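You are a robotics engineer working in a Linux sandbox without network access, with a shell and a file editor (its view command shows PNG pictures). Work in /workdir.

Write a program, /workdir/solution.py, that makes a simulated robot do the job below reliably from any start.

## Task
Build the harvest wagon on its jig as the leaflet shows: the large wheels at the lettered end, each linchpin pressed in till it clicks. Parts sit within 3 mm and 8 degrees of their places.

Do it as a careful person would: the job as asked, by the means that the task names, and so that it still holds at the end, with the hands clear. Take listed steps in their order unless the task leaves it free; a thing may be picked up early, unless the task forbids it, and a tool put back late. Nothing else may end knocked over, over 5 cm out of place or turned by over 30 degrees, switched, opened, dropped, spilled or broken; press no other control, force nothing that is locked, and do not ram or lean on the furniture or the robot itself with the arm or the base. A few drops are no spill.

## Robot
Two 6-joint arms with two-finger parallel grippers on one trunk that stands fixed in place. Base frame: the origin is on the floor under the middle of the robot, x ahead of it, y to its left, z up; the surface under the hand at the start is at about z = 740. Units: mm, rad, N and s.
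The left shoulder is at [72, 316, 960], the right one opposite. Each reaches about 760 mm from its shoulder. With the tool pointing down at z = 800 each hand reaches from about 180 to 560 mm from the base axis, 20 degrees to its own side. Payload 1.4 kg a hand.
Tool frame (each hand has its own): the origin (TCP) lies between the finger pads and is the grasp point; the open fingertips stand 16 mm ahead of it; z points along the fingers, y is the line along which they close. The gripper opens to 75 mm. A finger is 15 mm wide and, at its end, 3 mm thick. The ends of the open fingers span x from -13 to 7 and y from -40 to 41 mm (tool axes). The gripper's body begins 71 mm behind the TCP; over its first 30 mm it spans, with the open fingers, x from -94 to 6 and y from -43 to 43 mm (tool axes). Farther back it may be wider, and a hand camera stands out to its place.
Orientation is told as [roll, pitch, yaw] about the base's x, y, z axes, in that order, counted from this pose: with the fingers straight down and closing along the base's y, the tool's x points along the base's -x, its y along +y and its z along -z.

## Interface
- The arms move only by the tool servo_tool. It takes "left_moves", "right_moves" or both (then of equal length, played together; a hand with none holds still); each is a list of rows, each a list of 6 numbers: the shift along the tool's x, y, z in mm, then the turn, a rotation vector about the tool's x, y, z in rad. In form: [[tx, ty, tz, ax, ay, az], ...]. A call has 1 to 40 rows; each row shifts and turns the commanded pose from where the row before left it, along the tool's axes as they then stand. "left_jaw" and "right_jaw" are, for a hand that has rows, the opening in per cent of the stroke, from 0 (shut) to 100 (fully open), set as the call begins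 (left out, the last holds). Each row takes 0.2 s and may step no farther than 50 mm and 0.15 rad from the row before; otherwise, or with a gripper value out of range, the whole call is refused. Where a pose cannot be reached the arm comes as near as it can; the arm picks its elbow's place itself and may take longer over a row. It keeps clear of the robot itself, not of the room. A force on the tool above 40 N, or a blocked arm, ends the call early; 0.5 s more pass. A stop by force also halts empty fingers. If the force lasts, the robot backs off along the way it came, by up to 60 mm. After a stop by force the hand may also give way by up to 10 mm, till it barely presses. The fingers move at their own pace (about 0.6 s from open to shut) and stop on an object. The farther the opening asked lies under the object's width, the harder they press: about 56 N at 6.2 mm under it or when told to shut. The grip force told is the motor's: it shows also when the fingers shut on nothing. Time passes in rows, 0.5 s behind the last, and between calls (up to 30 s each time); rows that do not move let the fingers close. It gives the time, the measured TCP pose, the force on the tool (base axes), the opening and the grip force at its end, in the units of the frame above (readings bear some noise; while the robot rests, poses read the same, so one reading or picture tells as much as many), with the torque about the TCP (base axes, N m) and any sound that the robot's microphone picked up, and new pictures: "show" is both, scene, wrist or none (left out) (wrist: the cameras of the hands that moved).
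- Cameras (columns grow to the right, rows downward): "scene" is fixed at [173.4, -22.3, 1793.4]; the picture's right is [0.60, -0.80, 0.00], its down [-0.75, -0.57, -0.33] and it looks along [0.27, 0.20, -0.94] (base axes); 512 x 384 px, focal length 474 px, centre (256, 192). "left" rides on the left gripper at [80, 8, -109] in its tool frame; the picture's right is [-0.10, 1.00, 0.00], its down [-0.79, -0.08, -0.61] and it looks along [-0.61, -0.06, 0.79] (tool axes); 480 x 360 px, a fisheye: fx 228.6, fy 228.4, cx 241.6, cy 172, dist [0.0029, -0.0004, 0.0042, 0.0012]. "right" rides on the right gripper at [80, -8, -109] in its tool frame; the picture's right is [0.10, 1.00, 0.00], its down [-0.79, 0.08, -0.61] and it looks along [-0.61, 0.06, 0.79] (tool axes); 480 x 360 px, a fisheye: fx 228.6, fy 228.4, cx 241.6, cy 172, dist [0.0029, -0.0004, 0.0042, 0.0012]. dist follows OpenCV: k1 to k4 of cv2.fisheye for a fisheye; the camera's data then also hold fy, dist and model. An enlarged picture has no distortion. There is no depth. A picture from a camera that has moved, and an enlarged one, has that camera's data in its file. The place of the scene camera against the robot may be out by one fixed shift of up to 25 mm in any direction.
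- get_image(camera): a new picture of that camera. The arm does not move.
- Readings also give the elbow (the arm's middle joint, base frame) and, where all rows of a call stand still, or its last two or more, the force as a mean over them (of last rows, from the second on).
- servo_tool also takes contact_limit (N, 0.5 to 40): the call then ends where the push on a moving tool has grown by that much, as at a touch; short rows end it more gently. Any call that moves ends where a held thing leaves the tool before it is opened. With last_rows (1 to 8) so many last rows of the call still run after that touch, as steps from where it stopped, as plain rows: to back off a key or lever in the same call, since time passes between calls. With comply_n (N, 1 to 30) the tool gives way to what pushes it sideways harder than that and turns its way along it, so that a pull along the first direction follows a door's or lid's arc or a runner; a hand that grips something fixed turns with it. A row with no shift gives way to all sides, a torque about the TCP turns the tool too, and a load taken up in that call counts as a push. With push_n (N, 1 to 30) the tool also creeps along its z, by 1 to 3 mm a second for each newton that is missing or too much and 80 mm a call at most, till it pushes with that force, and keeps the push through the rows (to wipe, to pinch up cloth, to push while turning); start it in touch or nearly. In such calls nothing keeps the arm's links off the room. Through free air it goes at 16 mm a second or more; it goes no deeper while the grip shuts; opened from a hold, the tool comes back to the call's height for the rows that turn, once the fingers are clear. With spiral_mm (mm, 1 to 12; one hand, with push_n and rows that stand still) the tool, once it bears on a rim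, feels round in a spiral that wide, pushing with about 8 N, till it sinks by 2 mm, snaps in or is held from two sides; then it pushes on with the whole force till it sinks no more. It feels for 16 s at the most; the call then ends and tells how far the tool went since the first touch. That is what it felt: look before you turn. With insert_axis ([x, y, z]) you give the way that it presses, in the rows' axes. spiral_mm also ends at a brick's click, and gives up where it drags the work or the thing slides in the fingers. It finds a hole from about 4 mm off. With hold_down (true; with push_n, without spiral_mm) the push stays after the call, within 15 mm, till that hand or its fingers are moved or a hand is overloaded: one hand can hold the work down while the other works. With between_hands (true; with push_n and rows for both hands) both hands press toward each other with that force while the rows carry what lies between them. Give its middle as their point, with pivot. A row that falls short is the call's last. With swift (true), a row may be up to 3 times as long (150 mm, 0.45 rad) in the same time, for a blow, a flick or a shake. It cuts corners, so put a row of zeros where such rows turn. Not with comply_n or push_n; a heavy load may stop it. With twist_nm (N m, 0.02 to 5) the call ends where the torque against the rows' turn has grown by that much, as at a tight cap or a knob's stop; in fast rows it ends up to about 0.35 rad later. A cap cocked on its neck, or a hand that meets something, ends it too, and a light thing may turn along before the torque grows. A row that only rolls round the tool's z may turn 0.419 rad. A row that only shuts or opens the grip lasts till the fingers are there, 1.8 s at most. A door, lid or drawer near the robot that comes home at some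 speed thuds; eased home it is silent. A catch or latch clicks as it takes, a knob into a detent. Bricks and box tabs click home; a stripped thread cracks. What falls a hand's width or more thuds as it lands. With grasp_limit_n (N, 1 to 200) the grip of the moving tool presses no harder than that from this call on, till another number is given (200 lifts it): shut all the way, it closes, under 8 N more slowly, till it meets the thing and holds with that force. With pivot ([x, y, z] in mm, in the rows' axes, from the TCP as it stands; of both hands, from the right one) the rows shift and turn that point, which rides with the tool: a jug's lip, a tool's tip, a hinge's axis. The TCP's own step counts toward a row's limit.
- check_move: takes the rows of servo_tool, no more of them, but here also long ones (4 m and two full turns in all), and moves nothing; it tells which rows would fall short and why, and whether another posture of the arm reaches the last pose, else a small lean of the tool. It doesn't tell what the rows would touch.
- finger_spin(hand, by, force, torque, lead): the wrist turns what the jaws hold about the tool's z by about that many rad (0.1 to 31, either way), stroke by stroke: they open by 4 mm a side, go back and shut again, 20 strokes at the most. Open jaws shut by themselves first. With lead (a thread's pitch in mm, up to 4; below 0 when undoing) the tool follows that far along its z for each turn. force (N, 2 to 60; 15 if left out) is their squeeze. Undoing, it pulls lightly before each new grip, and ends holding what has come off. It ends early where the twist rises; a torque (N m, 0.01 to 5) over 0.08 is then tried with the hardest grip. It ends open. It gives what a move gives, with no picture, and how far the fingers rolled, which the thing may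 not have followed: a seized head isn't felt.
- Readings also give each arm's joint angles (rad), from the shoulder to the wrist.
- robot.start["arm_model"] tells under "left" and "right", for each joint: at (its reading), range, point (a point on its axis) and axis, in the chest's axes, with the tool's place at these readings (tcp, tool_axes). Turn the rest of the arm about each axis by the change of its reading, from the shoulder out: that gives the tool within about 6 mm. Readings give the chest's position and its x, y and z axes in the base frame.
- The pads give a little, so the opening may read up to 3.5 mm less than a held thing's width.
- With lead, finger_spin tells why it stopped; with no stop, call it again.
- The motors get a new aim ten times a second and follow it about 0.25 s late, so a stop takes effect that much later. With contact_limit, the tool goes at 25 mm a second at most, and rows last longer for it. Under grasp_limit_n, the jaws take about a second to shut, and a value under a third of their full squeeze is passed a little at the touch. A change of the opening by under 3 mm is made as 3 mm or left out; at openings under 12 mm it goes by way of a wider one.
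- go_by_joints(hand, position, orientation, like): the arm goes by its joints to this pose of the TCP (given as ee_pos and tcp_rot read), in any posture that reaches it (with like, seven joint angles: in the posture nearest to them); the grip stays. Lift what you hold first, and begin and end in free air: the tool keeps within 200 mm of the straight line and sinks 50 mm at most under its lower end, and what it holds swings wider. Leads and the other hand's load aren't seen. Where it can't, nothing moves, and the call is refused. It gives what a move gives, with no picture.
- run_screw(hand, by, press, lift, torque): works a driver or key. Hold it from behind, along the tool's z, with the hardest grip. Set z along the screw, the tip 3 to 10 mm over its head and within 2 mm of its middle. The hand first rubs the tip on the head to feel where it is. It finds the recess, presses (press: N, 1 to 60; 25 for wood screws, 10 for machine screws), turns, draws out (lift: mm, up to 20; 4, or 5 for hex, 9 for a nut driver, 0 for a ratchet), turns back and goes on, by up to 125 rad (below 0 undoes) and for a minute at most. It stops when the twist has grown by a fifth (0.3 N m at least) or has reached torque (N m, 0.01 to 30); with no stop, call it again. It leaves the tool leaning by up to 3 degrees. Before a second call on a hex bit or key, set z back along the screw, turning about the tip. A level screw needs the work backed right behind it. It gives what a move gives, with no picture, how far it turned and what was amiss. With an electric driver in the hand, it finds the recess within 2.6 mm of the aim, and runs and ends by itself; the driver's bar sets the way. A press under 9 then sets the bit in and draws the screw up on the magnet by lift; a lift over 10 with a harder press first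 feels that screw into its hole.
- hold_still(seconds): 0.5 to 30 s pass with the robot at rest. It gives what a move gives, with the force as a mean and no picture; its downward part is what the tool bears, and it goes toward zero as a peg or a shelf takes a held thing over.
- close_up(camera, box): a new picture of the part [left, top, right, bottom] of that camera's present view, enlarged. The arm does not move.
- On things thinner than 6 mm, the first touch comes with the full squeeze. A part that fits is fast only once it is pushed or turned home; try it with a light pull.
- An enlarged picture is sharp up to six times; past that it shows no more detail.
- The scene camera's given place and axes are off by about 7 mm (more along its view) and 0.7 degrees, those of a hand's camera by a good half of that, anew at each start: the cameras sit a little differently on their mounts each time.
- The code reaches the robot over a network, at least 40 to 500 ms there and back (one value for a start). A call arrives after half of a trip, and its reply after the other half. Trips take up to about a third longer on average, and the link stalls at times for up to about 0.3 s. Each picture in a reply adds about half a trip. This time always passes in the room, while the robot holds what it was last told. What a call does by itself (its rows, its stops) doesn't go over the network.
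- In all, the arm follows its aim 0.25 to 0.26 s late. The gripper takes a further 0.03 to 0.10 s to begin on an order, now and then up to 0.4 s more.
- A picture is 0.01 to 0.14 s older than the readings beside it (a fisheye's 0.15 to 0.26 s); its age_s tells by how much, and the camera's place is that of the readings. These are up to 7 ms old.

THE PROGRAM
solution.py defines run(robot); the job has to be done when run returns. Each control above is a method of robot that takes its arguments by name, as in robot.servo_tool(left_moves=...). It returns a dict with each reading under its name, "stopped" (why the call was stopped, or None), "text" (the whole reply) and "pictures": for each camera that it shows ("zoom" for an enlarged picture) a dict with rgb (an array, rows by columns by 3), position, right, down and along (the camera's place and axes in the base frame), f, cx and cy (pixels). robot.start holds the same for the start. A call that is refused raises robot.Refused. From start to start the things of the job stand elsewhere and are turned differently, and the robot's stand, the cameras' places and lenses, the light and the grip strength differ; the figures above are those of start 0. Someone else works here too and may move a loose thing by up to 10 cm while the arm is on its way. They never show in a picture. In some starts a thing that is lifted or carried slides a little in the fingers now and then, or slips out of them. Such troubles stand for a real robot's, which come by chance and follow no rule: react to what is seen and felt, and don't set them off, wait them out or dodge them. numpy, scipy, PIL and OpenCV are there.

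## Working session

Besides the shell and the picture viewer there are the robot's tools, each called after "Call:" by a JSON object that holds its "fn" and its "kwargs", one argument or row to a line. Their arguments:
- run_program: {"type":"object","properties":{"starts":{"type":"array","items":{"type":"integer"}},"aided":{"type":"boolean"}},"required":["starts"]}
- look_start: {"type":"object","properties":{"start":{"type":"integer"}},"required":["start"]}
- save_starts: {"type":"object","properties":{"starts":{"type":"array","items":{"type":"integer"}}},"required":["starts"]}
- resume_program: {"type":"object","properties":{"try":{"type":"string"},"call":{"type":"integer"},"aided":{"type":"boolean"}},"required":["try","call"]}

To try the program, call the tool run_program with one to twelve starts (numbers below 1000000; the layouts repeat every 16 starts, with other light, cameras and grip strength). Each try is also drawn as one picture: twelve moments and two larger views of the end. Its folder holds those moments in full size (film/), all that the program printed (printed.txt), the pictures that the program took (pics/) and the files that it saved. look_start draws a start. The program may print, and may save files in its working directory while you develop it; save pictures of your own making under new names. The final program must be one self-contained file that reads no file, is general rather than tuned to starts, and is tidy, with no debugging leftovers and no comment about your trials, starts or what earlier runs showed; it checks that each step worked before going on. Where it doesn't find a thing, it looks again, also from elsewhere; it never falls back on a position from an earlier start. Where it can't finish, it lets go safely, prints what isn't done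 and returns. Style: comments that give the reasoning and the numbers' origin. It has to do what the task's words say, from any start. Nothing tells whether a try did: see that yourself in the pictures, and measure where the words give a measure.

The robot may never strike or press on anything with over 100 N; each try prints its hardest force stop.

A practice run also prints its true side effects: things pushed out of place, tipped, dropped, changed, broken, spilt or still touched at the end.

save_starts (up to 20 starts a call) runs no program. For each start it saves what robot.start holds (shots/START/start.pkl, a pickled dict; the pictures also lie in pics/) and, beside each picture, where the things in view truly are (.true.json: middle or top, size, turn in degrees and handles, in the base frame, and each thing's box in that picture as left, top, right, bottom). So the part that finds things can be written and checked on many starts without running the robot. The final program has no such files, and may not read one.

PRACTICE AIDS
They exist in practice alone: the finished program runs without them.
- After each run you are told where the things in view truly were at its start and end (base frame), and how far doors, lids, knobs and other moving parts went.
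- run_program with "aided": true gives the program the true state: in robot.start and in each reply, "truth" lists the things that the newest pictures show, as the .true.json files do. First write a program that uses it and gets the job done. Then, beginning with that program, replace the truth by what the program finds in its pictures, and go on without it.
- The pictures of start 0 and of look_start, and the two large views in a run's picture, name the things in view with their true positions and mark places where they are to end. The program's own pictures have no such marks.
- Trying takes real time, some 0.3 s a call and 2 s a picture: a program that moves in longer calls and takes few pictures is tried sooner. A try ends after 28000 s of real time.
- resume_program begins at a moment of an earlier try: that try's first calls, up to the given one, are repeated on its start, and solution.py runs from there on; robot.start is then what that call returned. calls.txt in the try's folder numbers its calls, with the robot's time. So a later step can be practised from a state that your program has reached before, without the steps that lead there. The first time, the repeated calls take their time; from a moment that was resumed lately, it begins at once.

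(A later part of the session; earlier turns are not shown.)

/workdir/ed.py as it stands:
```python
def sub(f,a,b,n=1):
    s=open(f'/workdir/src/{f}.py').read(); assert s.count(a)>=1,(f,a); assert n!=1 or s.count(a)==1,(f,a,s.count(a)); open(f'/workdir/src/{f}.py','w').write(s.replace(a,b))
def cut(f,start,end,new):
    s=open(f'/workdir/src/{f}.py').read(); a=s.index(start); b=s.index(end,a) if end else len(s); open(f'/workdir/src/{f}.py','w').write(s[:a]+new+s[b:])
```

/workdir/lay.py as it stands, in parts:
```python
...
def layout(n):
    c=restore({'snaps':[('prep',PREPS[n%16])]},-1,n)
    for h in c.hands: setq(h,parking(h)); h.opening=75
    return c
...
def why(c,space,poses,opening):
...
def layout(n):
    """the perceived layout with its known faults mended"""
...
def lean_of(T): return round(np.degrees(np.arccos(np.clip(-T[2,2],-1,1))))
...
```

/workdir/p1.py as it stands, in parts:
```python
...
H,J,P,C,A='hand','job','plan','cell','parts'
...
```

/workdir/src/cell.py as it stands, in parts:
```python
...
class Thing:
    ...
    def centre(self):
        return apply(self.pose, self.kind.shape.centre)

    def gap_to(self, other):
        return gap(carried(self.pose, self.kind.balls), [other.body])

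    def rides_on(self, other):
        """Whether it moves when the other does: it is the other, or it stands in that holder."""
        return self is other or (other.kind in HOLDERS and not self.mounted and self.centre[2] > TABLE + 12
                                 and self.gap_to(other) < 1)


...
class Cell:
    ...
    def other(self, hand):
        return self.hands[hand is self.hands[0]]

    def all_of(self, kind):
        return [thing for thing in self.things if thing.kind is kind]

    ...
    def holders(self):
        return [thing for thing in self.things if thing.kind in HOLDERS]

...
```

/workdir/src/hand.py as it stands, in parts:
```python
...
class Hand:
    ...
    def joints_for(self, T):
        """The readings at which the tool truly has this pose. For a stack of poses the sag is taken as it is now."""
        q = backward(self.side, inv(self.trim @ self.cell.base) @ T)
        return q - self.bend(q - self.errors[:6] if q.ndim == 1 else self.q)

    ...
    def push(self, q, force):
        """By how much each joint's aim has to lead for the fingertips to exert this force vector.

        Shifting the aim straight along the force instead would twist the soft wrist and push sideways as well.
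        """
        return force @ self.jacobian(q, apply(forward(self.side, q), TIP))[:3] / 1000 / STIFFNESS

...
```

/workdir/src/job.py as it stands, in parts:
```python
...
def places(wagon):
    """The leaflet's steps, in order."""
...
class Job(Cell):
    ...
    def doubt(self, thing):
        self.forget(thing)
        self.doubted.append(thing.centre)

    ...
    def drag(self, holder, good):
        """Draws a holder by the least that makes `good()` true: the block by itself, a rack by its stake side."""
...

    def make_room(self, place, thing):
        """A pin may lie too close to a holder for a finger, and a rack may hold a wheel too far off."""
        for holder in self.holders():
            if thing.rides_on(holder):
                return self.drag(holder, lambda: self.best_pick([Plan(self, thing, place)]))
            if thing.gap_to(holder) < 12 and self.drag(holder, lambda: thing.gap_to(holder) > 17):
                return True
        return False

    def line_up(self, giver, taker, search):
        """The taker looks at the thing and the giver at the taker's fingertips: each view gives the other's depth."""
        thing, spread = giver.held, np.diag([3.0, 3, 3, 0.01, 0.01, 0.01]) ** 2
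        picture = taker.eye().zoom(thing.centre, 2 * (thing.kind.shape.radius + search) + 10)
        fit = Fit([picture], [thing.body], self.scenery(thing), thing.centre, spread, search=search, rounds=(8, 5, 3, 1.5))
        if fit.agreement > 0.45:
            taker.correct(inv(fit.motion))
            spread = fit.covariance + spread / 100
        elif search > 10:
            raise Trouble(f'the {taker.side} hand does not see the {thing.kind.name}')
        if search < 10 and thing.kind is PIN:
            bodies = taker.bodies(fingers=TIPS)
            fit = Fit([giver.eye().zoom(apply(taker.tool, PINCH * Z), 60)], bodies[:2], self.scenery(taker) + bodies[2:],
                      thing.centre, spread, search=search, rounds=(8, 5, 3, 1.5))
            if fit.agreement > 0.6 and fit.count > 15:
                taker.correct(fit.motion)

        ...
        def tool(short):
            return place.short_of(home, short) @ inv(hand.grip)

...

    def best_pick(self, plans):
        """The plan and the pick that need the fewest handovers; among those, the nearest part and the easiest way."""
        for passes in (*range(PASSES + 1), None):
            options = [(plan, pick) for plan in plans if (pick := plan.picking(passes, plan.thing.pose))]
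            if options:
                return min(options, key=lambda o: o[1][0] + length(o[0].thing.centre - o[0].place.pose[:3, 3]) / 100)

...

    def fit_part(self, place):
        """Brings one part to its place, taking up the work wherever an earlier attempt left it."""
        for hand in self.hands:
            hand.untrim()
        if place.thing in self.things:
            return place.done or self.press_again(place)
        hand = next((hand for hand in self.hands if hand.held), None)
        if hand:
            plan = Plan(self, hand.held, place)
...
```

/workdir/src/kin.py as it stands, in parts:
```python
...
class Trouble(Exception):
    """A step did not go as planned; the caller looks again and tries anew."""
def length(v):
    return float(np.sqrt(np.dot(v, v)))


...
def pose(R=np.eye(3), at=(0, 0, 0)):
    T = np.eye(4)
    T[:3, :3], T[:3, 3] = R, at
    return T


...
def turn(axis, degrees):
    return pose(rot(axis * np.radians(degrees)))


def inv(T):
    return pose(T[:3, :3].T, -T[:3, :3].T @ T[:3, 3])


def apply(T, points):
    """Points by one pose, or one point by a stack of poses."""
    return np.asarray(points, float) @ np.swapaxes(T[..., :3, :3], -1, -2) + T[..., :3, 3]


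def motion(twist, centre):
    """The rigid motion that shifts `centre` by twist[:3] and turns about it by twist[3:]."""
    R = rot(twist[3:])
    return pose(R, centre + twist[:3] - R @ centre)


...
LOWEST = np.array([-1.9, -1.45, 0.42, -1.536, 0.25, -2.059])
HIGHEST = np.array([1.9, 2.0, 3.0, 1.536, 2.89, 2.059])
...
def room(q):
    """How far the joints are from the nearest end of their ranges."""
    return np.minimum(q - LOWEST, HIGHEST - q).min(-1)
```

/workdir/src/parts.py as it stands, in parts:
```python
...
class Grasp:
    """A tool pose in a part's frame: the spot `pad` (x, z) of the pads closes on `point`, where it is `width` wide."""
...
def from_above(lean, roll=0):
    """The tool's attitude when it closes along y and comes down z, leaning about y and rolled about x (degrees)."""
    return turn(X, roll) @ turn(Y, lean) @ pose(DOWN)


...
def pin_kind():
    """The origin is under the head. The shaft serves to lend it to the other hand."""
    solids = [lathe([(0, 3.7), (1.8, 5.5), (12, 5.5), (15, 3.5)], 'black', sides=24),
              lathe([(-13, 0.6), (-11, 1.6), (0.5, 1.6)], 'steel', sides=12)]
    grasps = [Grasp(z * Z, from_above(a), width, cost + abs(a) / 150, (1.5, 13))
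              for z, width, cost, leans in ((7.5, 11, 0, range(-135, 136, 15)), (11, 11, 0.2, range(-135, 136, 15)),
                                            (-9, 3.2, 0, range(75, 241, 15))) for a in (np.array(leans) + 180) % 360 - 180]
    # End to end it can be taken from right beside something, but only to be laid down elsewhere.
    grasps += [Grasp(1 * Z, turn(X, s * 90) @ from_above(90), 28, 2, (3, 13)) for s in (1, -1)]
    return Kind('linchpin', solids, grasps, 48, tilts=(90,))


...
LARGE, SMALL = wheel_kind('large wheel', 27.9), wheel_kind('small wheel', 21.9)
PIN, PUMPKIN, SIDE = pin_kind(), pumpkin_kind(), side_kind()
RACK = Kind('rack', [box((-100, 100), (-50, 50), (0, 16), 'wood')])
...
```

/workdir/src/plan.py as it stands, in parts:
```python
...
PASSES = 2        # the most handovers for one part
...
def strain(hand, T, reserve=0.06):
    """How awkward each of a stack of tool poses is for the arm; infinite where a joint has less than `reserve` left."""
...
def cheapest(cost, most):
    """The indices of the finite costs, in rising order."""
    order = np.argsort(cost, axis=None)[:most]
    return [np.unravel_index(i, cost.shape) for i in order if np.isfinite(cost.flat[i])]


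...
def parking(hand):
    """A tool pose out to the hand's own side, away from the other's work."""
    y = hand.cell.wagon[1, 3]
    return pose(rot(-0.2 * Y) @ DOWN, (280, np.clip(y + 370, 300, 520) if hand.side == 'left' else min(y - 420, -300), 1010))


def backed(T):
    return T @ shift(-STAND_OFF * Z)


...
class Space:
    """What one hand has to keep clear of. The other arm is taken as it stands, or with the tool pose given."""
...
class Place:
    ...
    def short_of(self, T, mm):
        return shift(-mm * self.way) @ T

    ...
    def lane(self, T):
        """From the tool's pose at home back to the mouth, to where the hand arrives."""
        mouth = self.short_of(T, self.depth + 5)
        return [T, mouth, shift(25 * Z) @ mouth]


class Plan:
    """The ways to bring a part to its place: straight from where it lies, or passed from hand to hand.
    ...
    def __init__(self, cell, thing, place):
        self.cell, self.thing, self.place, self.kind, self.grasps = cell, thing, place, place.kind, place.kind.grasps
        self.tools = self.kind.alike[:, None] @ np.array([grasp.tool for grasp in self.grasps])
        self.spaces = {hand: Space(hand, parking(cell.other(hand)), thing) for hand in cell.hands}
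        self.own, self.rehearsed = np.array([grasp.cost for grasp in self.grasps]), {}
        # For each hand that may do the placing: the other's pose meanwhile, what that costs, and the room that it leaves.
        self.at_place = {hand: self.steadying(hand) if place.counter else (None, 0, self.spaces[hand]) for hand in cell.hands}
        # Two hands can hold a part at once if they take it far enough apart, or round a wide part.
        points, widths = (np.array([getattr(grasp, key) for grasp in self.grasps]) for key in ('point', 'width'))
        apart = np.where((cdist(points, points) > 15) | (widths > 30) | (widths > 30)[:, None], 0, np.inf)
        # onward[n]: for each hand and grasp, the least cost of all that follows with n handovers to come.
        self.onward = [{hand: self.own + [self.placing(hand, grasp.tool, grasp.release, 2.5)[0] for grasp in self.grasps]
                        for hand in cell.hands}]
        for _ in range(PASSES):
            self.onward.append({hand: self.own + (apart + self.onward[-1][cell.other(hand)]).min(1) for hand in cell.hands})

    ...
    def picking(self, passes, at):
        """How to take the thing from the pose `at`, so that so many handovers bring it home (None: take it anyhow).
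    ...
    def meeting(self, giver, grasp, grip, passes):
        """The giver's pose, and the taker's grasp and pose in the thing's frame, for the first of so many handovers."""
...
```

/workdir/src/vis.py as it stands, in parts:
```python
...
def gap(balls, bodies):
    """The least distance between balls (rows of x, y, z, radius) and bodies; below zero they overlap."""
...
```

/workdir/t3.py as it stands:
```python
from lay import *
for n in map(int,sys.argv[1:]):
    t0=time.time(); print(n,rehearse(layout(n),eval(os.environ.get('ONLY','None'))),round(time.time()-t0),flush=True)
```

```bash
cd /workdir; export OMP_NUM_THREADS=1; cat > t38.py <<'E'
from lay import *
from collections import Counter
n,k=int(sys.argv[1]),int(sys.argv[2]); c=layout(n); PL=places(c.wagon); place=PL[k]; K=place.kind
for pl in PL[:k]:
    th=min((t for t in c.all_of(pl.kind) if not t.mounted),key=lambda t:length(t.centre-pl.pose[:3,3])); th.pose=pl.pose; th.mounted=True
th=[t for t in c.all_of(K) if not t.mounted][0]
print('place',place.pose[:3,3].round(),'base',apply(inv(c.base),place.pose[:3,3]).round(),[(t.kind.name,t.centre.round(),round(np.degrees(np.arctan2(t.pose[1,0],t.pose[0,0])))) for t in c.things if t.kind in(RACK,SIDE)])
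for h in c.hands:
    sp=Space(h,parking(c.other(h)),th)
    for gi,G in enumerate(K.grasps):
        if K is PIN and G.width!=11: continue
        poses=place.pose@K.alike@G.tool; cost=np.maximum(strain(h,poses),strain(h,place.short_of(poses,place.depth))); C=Counter()
        for i, in cheapest(cost,None):
            w=why(c,sp,[poses[i],backed(poses[i])],G.release) or (why(c,sp,place.lane(poses[i]),G.release) and 'lane:'+why(c,sp,place.lane(poses[i]),G.release))
            if not w and K is PIN:
                q=h.joints_for(poses[i]); e=q+h.push(q,-31*Z); w=None if room(e)>.02 else f'lead{np.argmin(np.minimum(e-LOWEST,HIGHEST-e))+1}'
            C[w or f'OK{lean_of(poses[i])}']+=1
        if C: print(h.side,gi,G.width,G.point.round(),G.tool[:3,2].round(2),dict(C.most_common(5)))
E
python3 t38.py 14 5; python3 t38.py 14 7
```

```text
place [669. 149. 770.] base [650.  91. 765.] [('rack', array([525., 436., 748.]), 16), ('rack', array([689.,  -2., 748.]), 158), ('stake side', array([517., 465., 769.]), 16), ('stake side', array([678., -31., 770.]), -22)]
left 4 43.8 [0. 0. 0.] [-0.5   0.   -0.87] {'palm-linchpin[0]@0': 2}
left 5 43.8 [0. 0. 0.] [-0.5   0.   -0.87] {'palm-linchpin[0]@0': 2, 'finger-wagon[0]@0': 1}
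left 6 43.8 [0. 0. 0.] [-0.71  0.   -0.71] {'finger-wagon[0]@0': 4, 'palm-linchpin[0]@0': 2, 'finger-large wheel[0]@0': 1, 'palm-large wheel[0]@0': 1}
left 7 43.8 [0. 0. 0.] [-0.71  0.   -0.71] {'finger-wagon[0]@0': 4, 'finger-large wheel[0]@0': 2, 'palm-large wheel[0]@0': 2}
left 8 43.8 [0. 0. 0.] [-0.87  0.   -0.5 ] {'finger-wagon[0]@0': 4, 'palm-linchpin[0]@0': 3, 'finger-large wheel[0]@0': 1, 'palm-linchpin[1]@0': 1, 'palm-large wheel[0]@0': 1}
left 9 43.8 [0. 0. 0.] [-0.87  0.   -0.5 ] {'finger-wagon[0]@0': 4, 'palm-linchpin[0]@0': 4, 'finger-large wheel[0]@0': 1, 'palm-large wheel[0]@0': 1}
left 10 43.8 [0. 0. 0.] [-0.97  0.   -0.26] {'finger-wagon[0]@0': 6, 'palm-linchpin[0]@0': 5, 'finger-large wheel[0]@0': 3}
left 11 43.8 [0. 0. 0.] [-0.97  0.   -0.26] {'finger-wagon[0]@0': 6, 'palm-linchpin[0]@0': 6, 'finger-large wheel[0]@0': 2}
left 12 43.8 [0. 0. 0.] [-1.  0. -0.] {'palm-large wheel[0]@0': 6, 'finger-wagon[0]@0': 3, 'palm-linchpin[0]@0': 2, 'OK45': 1, 'OK38': 1}
left 13 43.8 [0. 0. 0.] [-1.  0. -0.] {'palm-large wheel[0]@0': 6, 'finger-wagon[0]@0': 3, 'palm-linchpin[0]@0': 2, 'OK38': 1, 'OK45': 1}
left 14 43.8 [0. 0. 0.] [-0.97  0.    0.26] {'finger-wagon[0]@0': 4, 'palm-large wheel[0]@0': 4, 'finger-rack[0]@0': 2, 'palm-linchpin[0]@0': 2}
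left 15 43.8 [0. 0. 0.] [-0.97  0.    0.26] {'finger-wagon[0]@0': 4, 'palm-large wheel[0]@0': 4, 'palm-linchpin[0]@0': 2, 'finger-linchpin[0]@1': 1, 'palm-linchpin[1]@0': 1}
left 16 43.8 [0. 0. 0.] [-0.87  0.    0.5 ] {'palm-small wheel[0]@0': 5, 'link-linchpin[0]@0': 1}
left 17 43.8 [0. 0. 0.] [-0.87  0.    0.5 ] {'finger-wagon[0]@0': 5, 'palm-large wheel[0]@0': 1}
left 19 43.8 [0. 0. 0.] [-0.71  0.    0.71] {'finger-small wheel[0]@0': 1}
left 26 8.8 [17.  0.  0.] [-0.97  0.26 -0.  ] {'finger-wagon[0]@0': 2, 'palm-large wheel[0]@0': 2}
left 27 8.8 [17.  0.  0.] [-1.  0. -0.] {'finger-wagon[0]@0': 3, 'palm-large wheel[0]@0': 1}
left 28 8.8 [17.  0.  0.] [-0.97 -0.26  0.  ] {'finger-wagon[0]@0': 3, 'palm-large wheel[0]@0': 1}
left 29 8.8 [17.  0.  0.] [-0.87 -0.5   0.  ] {'finger-wagon[0]@0': 3, 'palm-large wheel[0]@0': 1}
left 30 8.8 [17.  0.  0.] [-0.71 -0.71  0.  ] {'finger-wagon[0]@0': 3, 'palm-large wheel[0]@0': 1}
right 4 43.8 [0. 0. 0.] [-0.5   0.   -0.87] {'palm-linchpin[0]@0': 2}
right 5 43.8 [0. 0. 0.] [-0.5   0.   -0.87] {'palm-linchpin[0]@0': 2}
right 6 43.8 [0. 0. 0.] [-0.71  0.   -0.71] {'palm-stake side[0]@0': 2, 'palm-linchpin[0]@0': 2, 'palm-stake side[1]@0': 1, 'palm-linchpin[1]@0': 1}
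right 7 43.8 [0. 0. 0.] [-0.71  0.   -0.71] {'palm-stake side[0]@0': 2, 'palm-linchpin[0]@0': 2, 'palm-stake side[1]@0': 1, 'palm-linchpin[1]@0': 1}
right 8 43.8 [0. 0. 0.] [-0.87  0.   -0.5 ] {'palm-linchpin[0]@0': 3, 'palm-stake side[1]@0': 1, 'finger-wagon[0]@0': 1}
right 9 43.8 [0. 0. 0.] [-0.87  0.   -0.5 ] {'palm-linchpin[0]@0': 3, 'finger-wagon[0]@0': 1, 'palm-stake side[1]@0': 1}
right 10 43.8 [0. 0. 0.] [-0.97  0.   -0.26] {'palm-linchpin[0]@0': 3, 'finger-large wheel[0]@0': 1}
right 11 43.8 [0. 0. 0.] [-0.97  0.   -0.26] {'palm-linchpin[0]@0': 4}
right 12 43.8 [0. 0. 0.] [-1.  0. -0.] {'palm-linchpin[0]@0': 2}
right 13 43.8 [0. 0. 0.] [-1.  0. -0.] {'palm-linchpin[0]@0': 2}
right 14 43.8 [0. 0. 0.] [-0.97  0.    0.26] {'finger-rack[0]@0': 2, 'palm-linchpin[0]@0': 2}
right 15 43.8 [0. 0. 0.] [-0.97  0.    0.26] {'palm-linchpin[0]@0': 2, 'palm-linchpin[1]@0': 1, 'finger-linchpin[0]@1': 1}
right 16 43.8 [0. 0. 0.] [-0.87  0.    0.5 ] {'finger-rack[0]@0': 3}
right 17 43.8 [0. 0. 0.] [-0.87  0.    0.5 ] {'finger-rack[0]@0': 3}
place [669. 130. 774.] base [649.  72. 770.] [('rack', array([525., 436., 748.]), 16), ('rack', array([689.,  -2., 748.]), 158), ('stake side', array([517., 465., 769.]), 16), ('stake side', array([678., -31., 770.]), -22)]
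left 5 11 [0. 0. 8.] [ 0.87  0.   -0.5 ] {'palm-large wheel[0]@0': 6, 'finger-small wheel[3]@0': 5, 'finger-small wheel[0]@0': 4, 'palm-large wheel[3]@0': 1}
left 6 11 [0. 0. 8.] [ 0.71  0.   -0.71] {'finger-small wheel[0]@0': 5, 'palm-large wheel[0]@0': 3, 'finger-small wheel[3]@0': 3, 'palm-large wheel[1]@0': 1}
left 24 11 [ 0.  0. 11.] [ 0.87  0.   -0.5 ] {'palm-large wheel[0]@0': 6, 'finger-small wheel[3]@0': 5, 'finger-small wheel[0]@0': 4, 'palm-large wheel[3]@0': 1}
left 25 11 [ 0.  0. 11.] [ 0.71  0.   -0.71] {'finger-small wheel[0]@0': 9, 'finger-small wheel[3]@0': 3}
right 5 11 [0. 0. 8.] [ 0.87  0.   -0.5 ] {'finger-small wheel[3]@0': 6, 'palm-rack[0]@0': 3}
right 24 11 [ 0.  0. 11.] [ 0.87  0.   -0.5 ] {'finger-small wheel[3]@0': 6, 'palm-stake side[0]@0': 2, 'OK60': 1}
```

```bash
cd /workdir; export OMP_NUM_THREADS=1; python3 - <<'E'
from ed import *
cut('parts',"    grasps = [Grasp(z * Z, from_above(a), width, cost + abs(a) / 150","    # End to end","""    # Far off, the hand has to lie flat and yet keep its camera up, so the leans are finer there.
    leans = [*range(-135, 136, 15)]
    grasps = [Grasp(z * Z, from_above((a + 180) % 360 - 180), width, cost + min(abs(a), 360 - a) / 150, (1.5, 13))
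              for z, width, cost, angles in ((7.5, 11, 0, leans), (11, 11, 0.2, leans + [-64, -56, -52, -48]),
                                             (-9, 3.2, 0, range(75, 241, 15))) for a in angles]
""")
sub('parts','from_above((a + 180) % 360 - 180)','from_above(a)')
cut('plan',"        # Two hands can hold a part at once","        # onward[n]","""        # Two hands can hold a pin at once only by its two ends.
        points = np.array([grasp.point for grasp in self.grasps])
        apart = np.where((cdist(points, points) > 15) | (self.kind is not PIN), 0, np.inf)
""")
E
python3 t38.py 14 7 | grep OK; (timeout 500 python3 t3.py 14 & timeout 500 python3 t3.py 13 9; wait)
```

```text
right 24 11 [ 0.  0. 11.] [ 0.87  0.   -0.5 ] {'finger-small wheel[3]@0': 6, 'palm-stake side[0]@0': 2, 'OK60': 1}
right 39 11 [ 0.  0. 11.] [ 0.83  0.   -0.56] {'finger-small wheel[3]@0': 4, 'OK56': 2, 'palm-stake side[1]@0': 1}
right 40 11 [ 0.  0. 11.] [ 0.79  0.   -0.62] {'finger-small wheel[3]@0': 3, 'OK52': 1}
drag rack 40 0 45
  slide 13 rlw:L0w56=23l rrw:L15w56=8l rll:L0w11=0lh15[19s] rrl:L17w3>(47,29)=0rh15[37s] flw:L8w44=8l frw:R7w9>(62,82)=23l fll:R31w3n>(54,41)=30lh15 frl:L17w11>(34,26)>(62,34)=15lh45 p:R24w52=24r lss:L10w9=10l rss:R9w9=10r 98
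drag rack 20 0 180
  slide 14 rlw:L0w56=0l rrw:R33w56=37r rll:L45w11=45lh54 rrl:L17w3>(45,68)=52rh21[81s] flw:L8w44=23l frw:L60w9 DOWN[ -96. -229.   15.] R29w44 DOWN[ -96. -230.   13.] [15s] fll:L38w11=52lh34 frl:L17w3 DOWN[-196. -154.    5.] L15w11 DOWN[ -96. -204.    6.]  p:L24w52=24l lss:L20w9=20l rss:L50w9=50l 132
9 rlw:L1w56=15l rrw:L15w56=15l rll:L30w11=60lh30[17s] rrl:L15w3>(54,30)=0rh15[35s] flw:L8w44=0l frw:L30w9>(62,66)=45r fll:R21w3n>(34,45)=0lh15 frl:L17w3>(34,35)=30rh15 p:R24w52=24r lss:L10w9=10l rss:R20w9=20r 82
```

```bash
cd /workdir; export OMP_NUM_THREADS=1; cat > t39.py <<'E'
from lay import *
c=layout(14); PL=places(c.wagon); place=PL[5]
for pl in PL[:5]:
    th=min((t for t in c.all_of(pl.kind) if not t.mounted),key=lambda t:length(t.centre-pl.pose[:3,3])); th.pose=pl.pose; th.mounted=True
th=[t for t in c.all_of(SMALL) if not t.mounted][0]; P=Plan(c,th,place); L,R=c.hands
print([[np.nonzero(np.isfinite(P.onward[n][h]))[0].tolist()[:4] for h in c.hands] for n in range(3)])
for g,G in enumerate(P.grasps):
    t0=time.time(); m=P.meeting(R,G,inv(G.tool),1)
    print(g,G.width,G.tool[:3,2].round(2),m and (lean_of(m[0]),m[1].width),round(time.time()-t0,1))
E
timeout 500 python3 t39.py
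```

```text
[[[], []], [[], []], [[], []]]
0 43.8 [ 0.  0. -1.] None 0.0
1 43.8 [ 0.  0. -1.] None 0.0
2 43.8 [-0.26  0.   -0.97] None 0.0
3 43.8 [-0.26  0.   -0.97] None 0.0
4 43.8 [-0.5   0.   -0.87] None 0.0
5 43.8 [-0.5   0.   -0.87] None 0.0
6 43.8 [-0.71  0.   -0.71] None 0.0
7 43.8 [-0.71  0.   -0.71] None 0.0
8 43.8 [-0.87  0.   -0.5 ] None 0.0
9 43.8 [-0.87  0.   -0.5 ] None 0.0
10 43.8 [-0.97  0.   -0.26] None 0.0
11 43.8 [-0.97  0.   -0.26] None 0.0
12 43.8 [-1.  0. -0.] None 0.0
13 43.8 [-1.  0. -0.] None 0.0
14 43.8 [-0.97  0.    0.26] None 0.0
15 43.8 [-0.97  0.    0.26] None 0.0
16 43.8 [-0.87  0.    0.5 ] None 0.0
17 43.8 [-0.87  0.    0.5 ] None 0.0
18 43.8 [-0.71  0.    0.71] None 0.0
19 43.8 [-0.71  0.    0.71] None 0.0
20 43.8 [-0.5   0.    0.87] None 0.0
21 43.8 [-0.5   0.    0.87] None 0.0
22 43.8 [-0.26  0.    0.97] None 0.0
23 43.8 [-0.26  0.    0.97] None 0.0
24 43.8 [-0.  0.  1.] None 0.0
25 43.8 [-0.  0.  1.] None 0.0
26 8.8 [-0.97  0.26 -0.  ] None 0.0
27 8.8 [-1.  0. -0.] None 0.0
28 8.8 [-0.97 -0.26  0.  ] None 0.0
29 8.8 [-0.87 -0.5   0.  ] None 0.0
30 8.8 [-0.71 -0.71  0.  ] None 0.0
```

```bash
cd /workdir; export OMP_NUM_THREADS=1; python3 - <<'E'
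from ed import *
cut('job','    def make_room(self, place, thing):','    def line_up(','''    def make_way(self, plan):
        """Where no way leads home a rack may be to blame: it may hold the part too far off, or crowd the place."""
        thing, place = plan.thing, plan.place
        for rack in self.all_of(RACK):
            if thing.rides_on(rack) and self.drag(rack, lambda: self.best_pick([Plan(self, thing, place)])):
                return True
            crowds = not plan.feasible and gap(np.r_[place.pose[:3, 3], 100][None], [rack.body]) < 0
            if crowds and self.drag(rack, lambda: Plan(self, thing, place).feasible):
                return True
        return False

    def make_room(self, thing):
        """A part that lies against a holder leaves no room for a finger."""
        return any(thing.gap_to(holder) < 12 and not thing.rides_on(holder) and self.drag(holder, lambda: thing.gap_to(holder) > 17)
                   for holder in self.holders())

''')
cut('job','    def best_pick(self, plans):','    def fit_part(','''    def best_pick(self, plans, numbers=range(PASSES + 1)):
        """The plan and the pick that need the fewest handovers; among those, the nearest part and the easiest way."""
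        for passes in numbers:
            options = [(plan, pick) for plan in plans if (pick := plan.picking(passes, plan.thing.pose))]
            if options:
                return min(options, key=lambda o: o[1][0] + length(o[0].thing.centre - o[0].place.pose[:3, 3]) / 100)

    def choose(self, place):
        """Failing a way home, a part is taken anyhow, to be laid down where it can be taken better."""
        plans = [Plan(self, thing, place) for thing in self.all_of(place.kind) if not thing.mounted]
        best = self.best_pick(plans)
        if not best and plans and self.make_way(plans[0]):
            return self.choose(place)
        best = best or self.best_pick([plan for plan in plans if plan.feasible], [None])
        if best:
            return best
        if any(self.make_room(plan.thing) for plan in plans):
            return self.choose(place)
        for plan in plans:
            self.doubt(plan.thing)
        raise Trouble(f'no {place.kind.name} can be found and reached')

''')
sub('plan',"""        for _ in range(PASSES):
            self.onward.append""","""        self.feasible = any(np.isfinite(cost).any() for cost in self.onward[0].values())
        for _ in range(PASSES):
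            self.onward.append""")
E
(ONLY='[5,6,7,10]' timeout 570 python3 t3.py 14 & timeout 570 python3 t3.py 2 3 5; wait)
```

```text
14 frw:FAIL no small wheel can be found an[71s] fll:L38w11=52lh34 frl:L17w3>(45,68)=52rh15[28s] rss:L50w9=50l 103
drag pin block 20 0 135
  slide 2 rlw:L8w56=0l rrw:L7w56=8l rll:L30w11=60lh30 rrl:L15w11 DOWN[-195. -179.    6.] R27w11n=64rh15[45s] flw:L8w44=0l frw:L7w44=15l fll:L7w28 DOWN[  5. -80.   6.] L8w11>(45,21)>(62,31)=15lh15[38s] frl:L8w3>(47,36)=30rh15 p:L24w52=24l lss:L10w9=10l rss:L10w9=10l 123
drag rack 20 0 225
  slide drag pin block 20 0 180
  slide 3 rlw:L0w56=0l rrw:L8w56=8l rll:L1w11=0lh34 rrl:L0w3>(47,32)=15rh15 flw:L7w44=0l frw:L8w44=15l fll:L15w11>(15,57)>(34,60)=0lh21 frl:L15w3>(47,37)=45rh0[15s] p:L24w52=24l lss:L0w9=0l rss:L10w9=10l 72
5 rlw:L0w56=0l rrw:L15w56=8l rll:L38w11=52lh42 rrl:L17w3>(60,41)=30rh21[41s] flw:L0w44=8l frw:R37w9 DOWN[-196. -154.   15.] R60w9>(60,80)=30l[28s] fll:L38w11=52lh21 frl:L30w3>(34,43)=45rh15 p:L62w6=62l lss:L10w9=10l rss:L30w9=30l 105
```

```bash
cd /workdir; export OMP_NUM_THREADS=1; cat > t39.py <<'E'
from lay import *
c=layout(14); PL=places(c.wagon); place=PL[5]
for pl in PL[:5]:
    th=min((t for t in c.all_of(pl.kind) if not t.mounted),key=lambda t:length(t.centre-pl.pose[:3,3])); th.pose=pl.pose; th.mounted=True
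th=[t for t in c.all_of(SMALL) if not t.mounted][0]; rack=[r for r in c.all_of(RACK) if th.rides_on(r)][0]
load=[t for t in c.things if t.rides_on(rack)]; poses=[t.pose for t in load]; ctr=rack.centre
for mm,way in [(40,w) for w in (180,225,270)]+[(80,225),(150,270)]:
  for spin in (0,.35,-.35):
    M=motion(np.r_[mm*turn(Z,way)[:3,0],0,0,spin],ctr)
    for t,T in zip(load,poses): t.pose=M@T
    P=Plan(c,th,place); pk=P.picking(None,th.pose); b=c.best_pick([P]) if P.feasible else None
    print(mm,way,spin,th.centre.round(),[np.nonzero(np.isfinite(P.onward[0][h]))[0].tolist() for h in c.hands],pk and (pk[1].side,pk[2].width),b and (b[1][1].side,b[1][2].width),flush=True)
E
timeout 500 python3 t39.py
```

```text
40 180 0 [708.   6. 769.] [[], []] ('left', 8.8) None
40 180 0.35 [702.  25. 769.] [[], []] ('right', 8.8) None
40 180 -0.35 [708. -15. 769.] [[], []] None None
40 225 0 [720. -23. 769.] [[], []] ('right', 8.8) None
40 225 0.35 [714.  -3. 769.] [[], []] ('right', 8.8) None
40 225 -0.35 [719. -44. 769.] [[], []] None None
40 270 0 [748. -34. 769.] [[], []] None None
40 270 0.35 [742. -15. 769.] [[], []] ('right', 8.8) None
40 270 -0.35 [748. -55. 769.] [[], []] None None
80 225 0 [692. -51. 769.] [[], [6, 7]] ('right', 8.8) ('left', 8.8)
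80 225 0.35 [685. -31. 769.] [[], [6, 7]] ('right', 8.8) ('right', 8.8)
80 225 -0.35 [691. -72. 769.] [[], [6, 7]] None None
150 270 0 [ 748. -144.  769.] [[], [6, 7, 16, 17]] ('right', 8.8) ('right', 8.8)
150 270 0.35 [ 742. -125.  769.] [[], [6, 7, 16, 17]] ('right', 8.8) ('right', 8.8)
150 270 -0.35 [ 748. -165.  769.] [[], [6, 7, 16, 17]] None None
```

```bash
cd /workdir; ls; ls src old runs | head -80; wc -l src/*.py
```

```text
ba.py
build.py
cv.py
dev.py
dev.txt
devtail.py
e_blk.py
e_cab.py
e_cal.py
e_fr.py
e_jig.py
e_job.py
e_prep.py
e_scn.py
ed.py
exp_head.py
jl.py
lay.py
lg.sh
lm.py
mont.py
old
ov.py
p1.py
pics
pk.py
pk2.py
runs
scn.py
shots
solution.py
src
start0
t1.py
t10.py
t11.py
t12.py
t13.py
t14.py
t15.py
t16.py
t17.py
t18.py
t19.py
t2.py
t20.py
t21.py
t22.py
t23.py
t24.py
t25.py
t26.py
t27.py
t28.py
t29.py
t3.py
t3.sh
t30.py
t31.py
t32.py
t33.py
t34.py
t35.py
t36.py
t37.py
t38.py
t39.py
t4.py
t5.py
t6.py
t7.py
t8.py
t9.py
truth.py
v
old:
e1.py
e2.py
e3.py
e4.py
lay_truth.py
src1
t1.py
t10.py
t2.py
t3.py
t4.py
t5.py
t6.py
t7.py
t8.py
t9.py
v1
v2

runs:
002_start0
003_start6
004_start6
005_start6
006_start6
007_start6
008_start6
009_start0
009_start6
010_start0
010_start6
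011_start0
011_start6
012_start6
012_start9
013_start0
013_start9
014_start0
014_start9
015_start0
015_start9
016_start0
017_start0
018_start0
018_start9
019_start0
020_start0
020_start9
021_start0
021_start9
022_start0
022_start9
023_start17
023_start18
023_start19
023_start20
023_start21
023_start23
023_start24
023_start26
023_start28
023_start29
023_start30
023_start31
024_start16
024_start20
024_start21
024_start22
024_start24
024_start25
024_start26
024_start27
024_start28
025_start0
026_start0
027_start0
028_start0
029_start0
030_start16
   285 src/cell.py
   254 src/hand.py
   559 src/job.py
   152 src/kin.py
   176 src/parts.py
   334 src/plan.py
   294 src/vis.py
  2054 total
```

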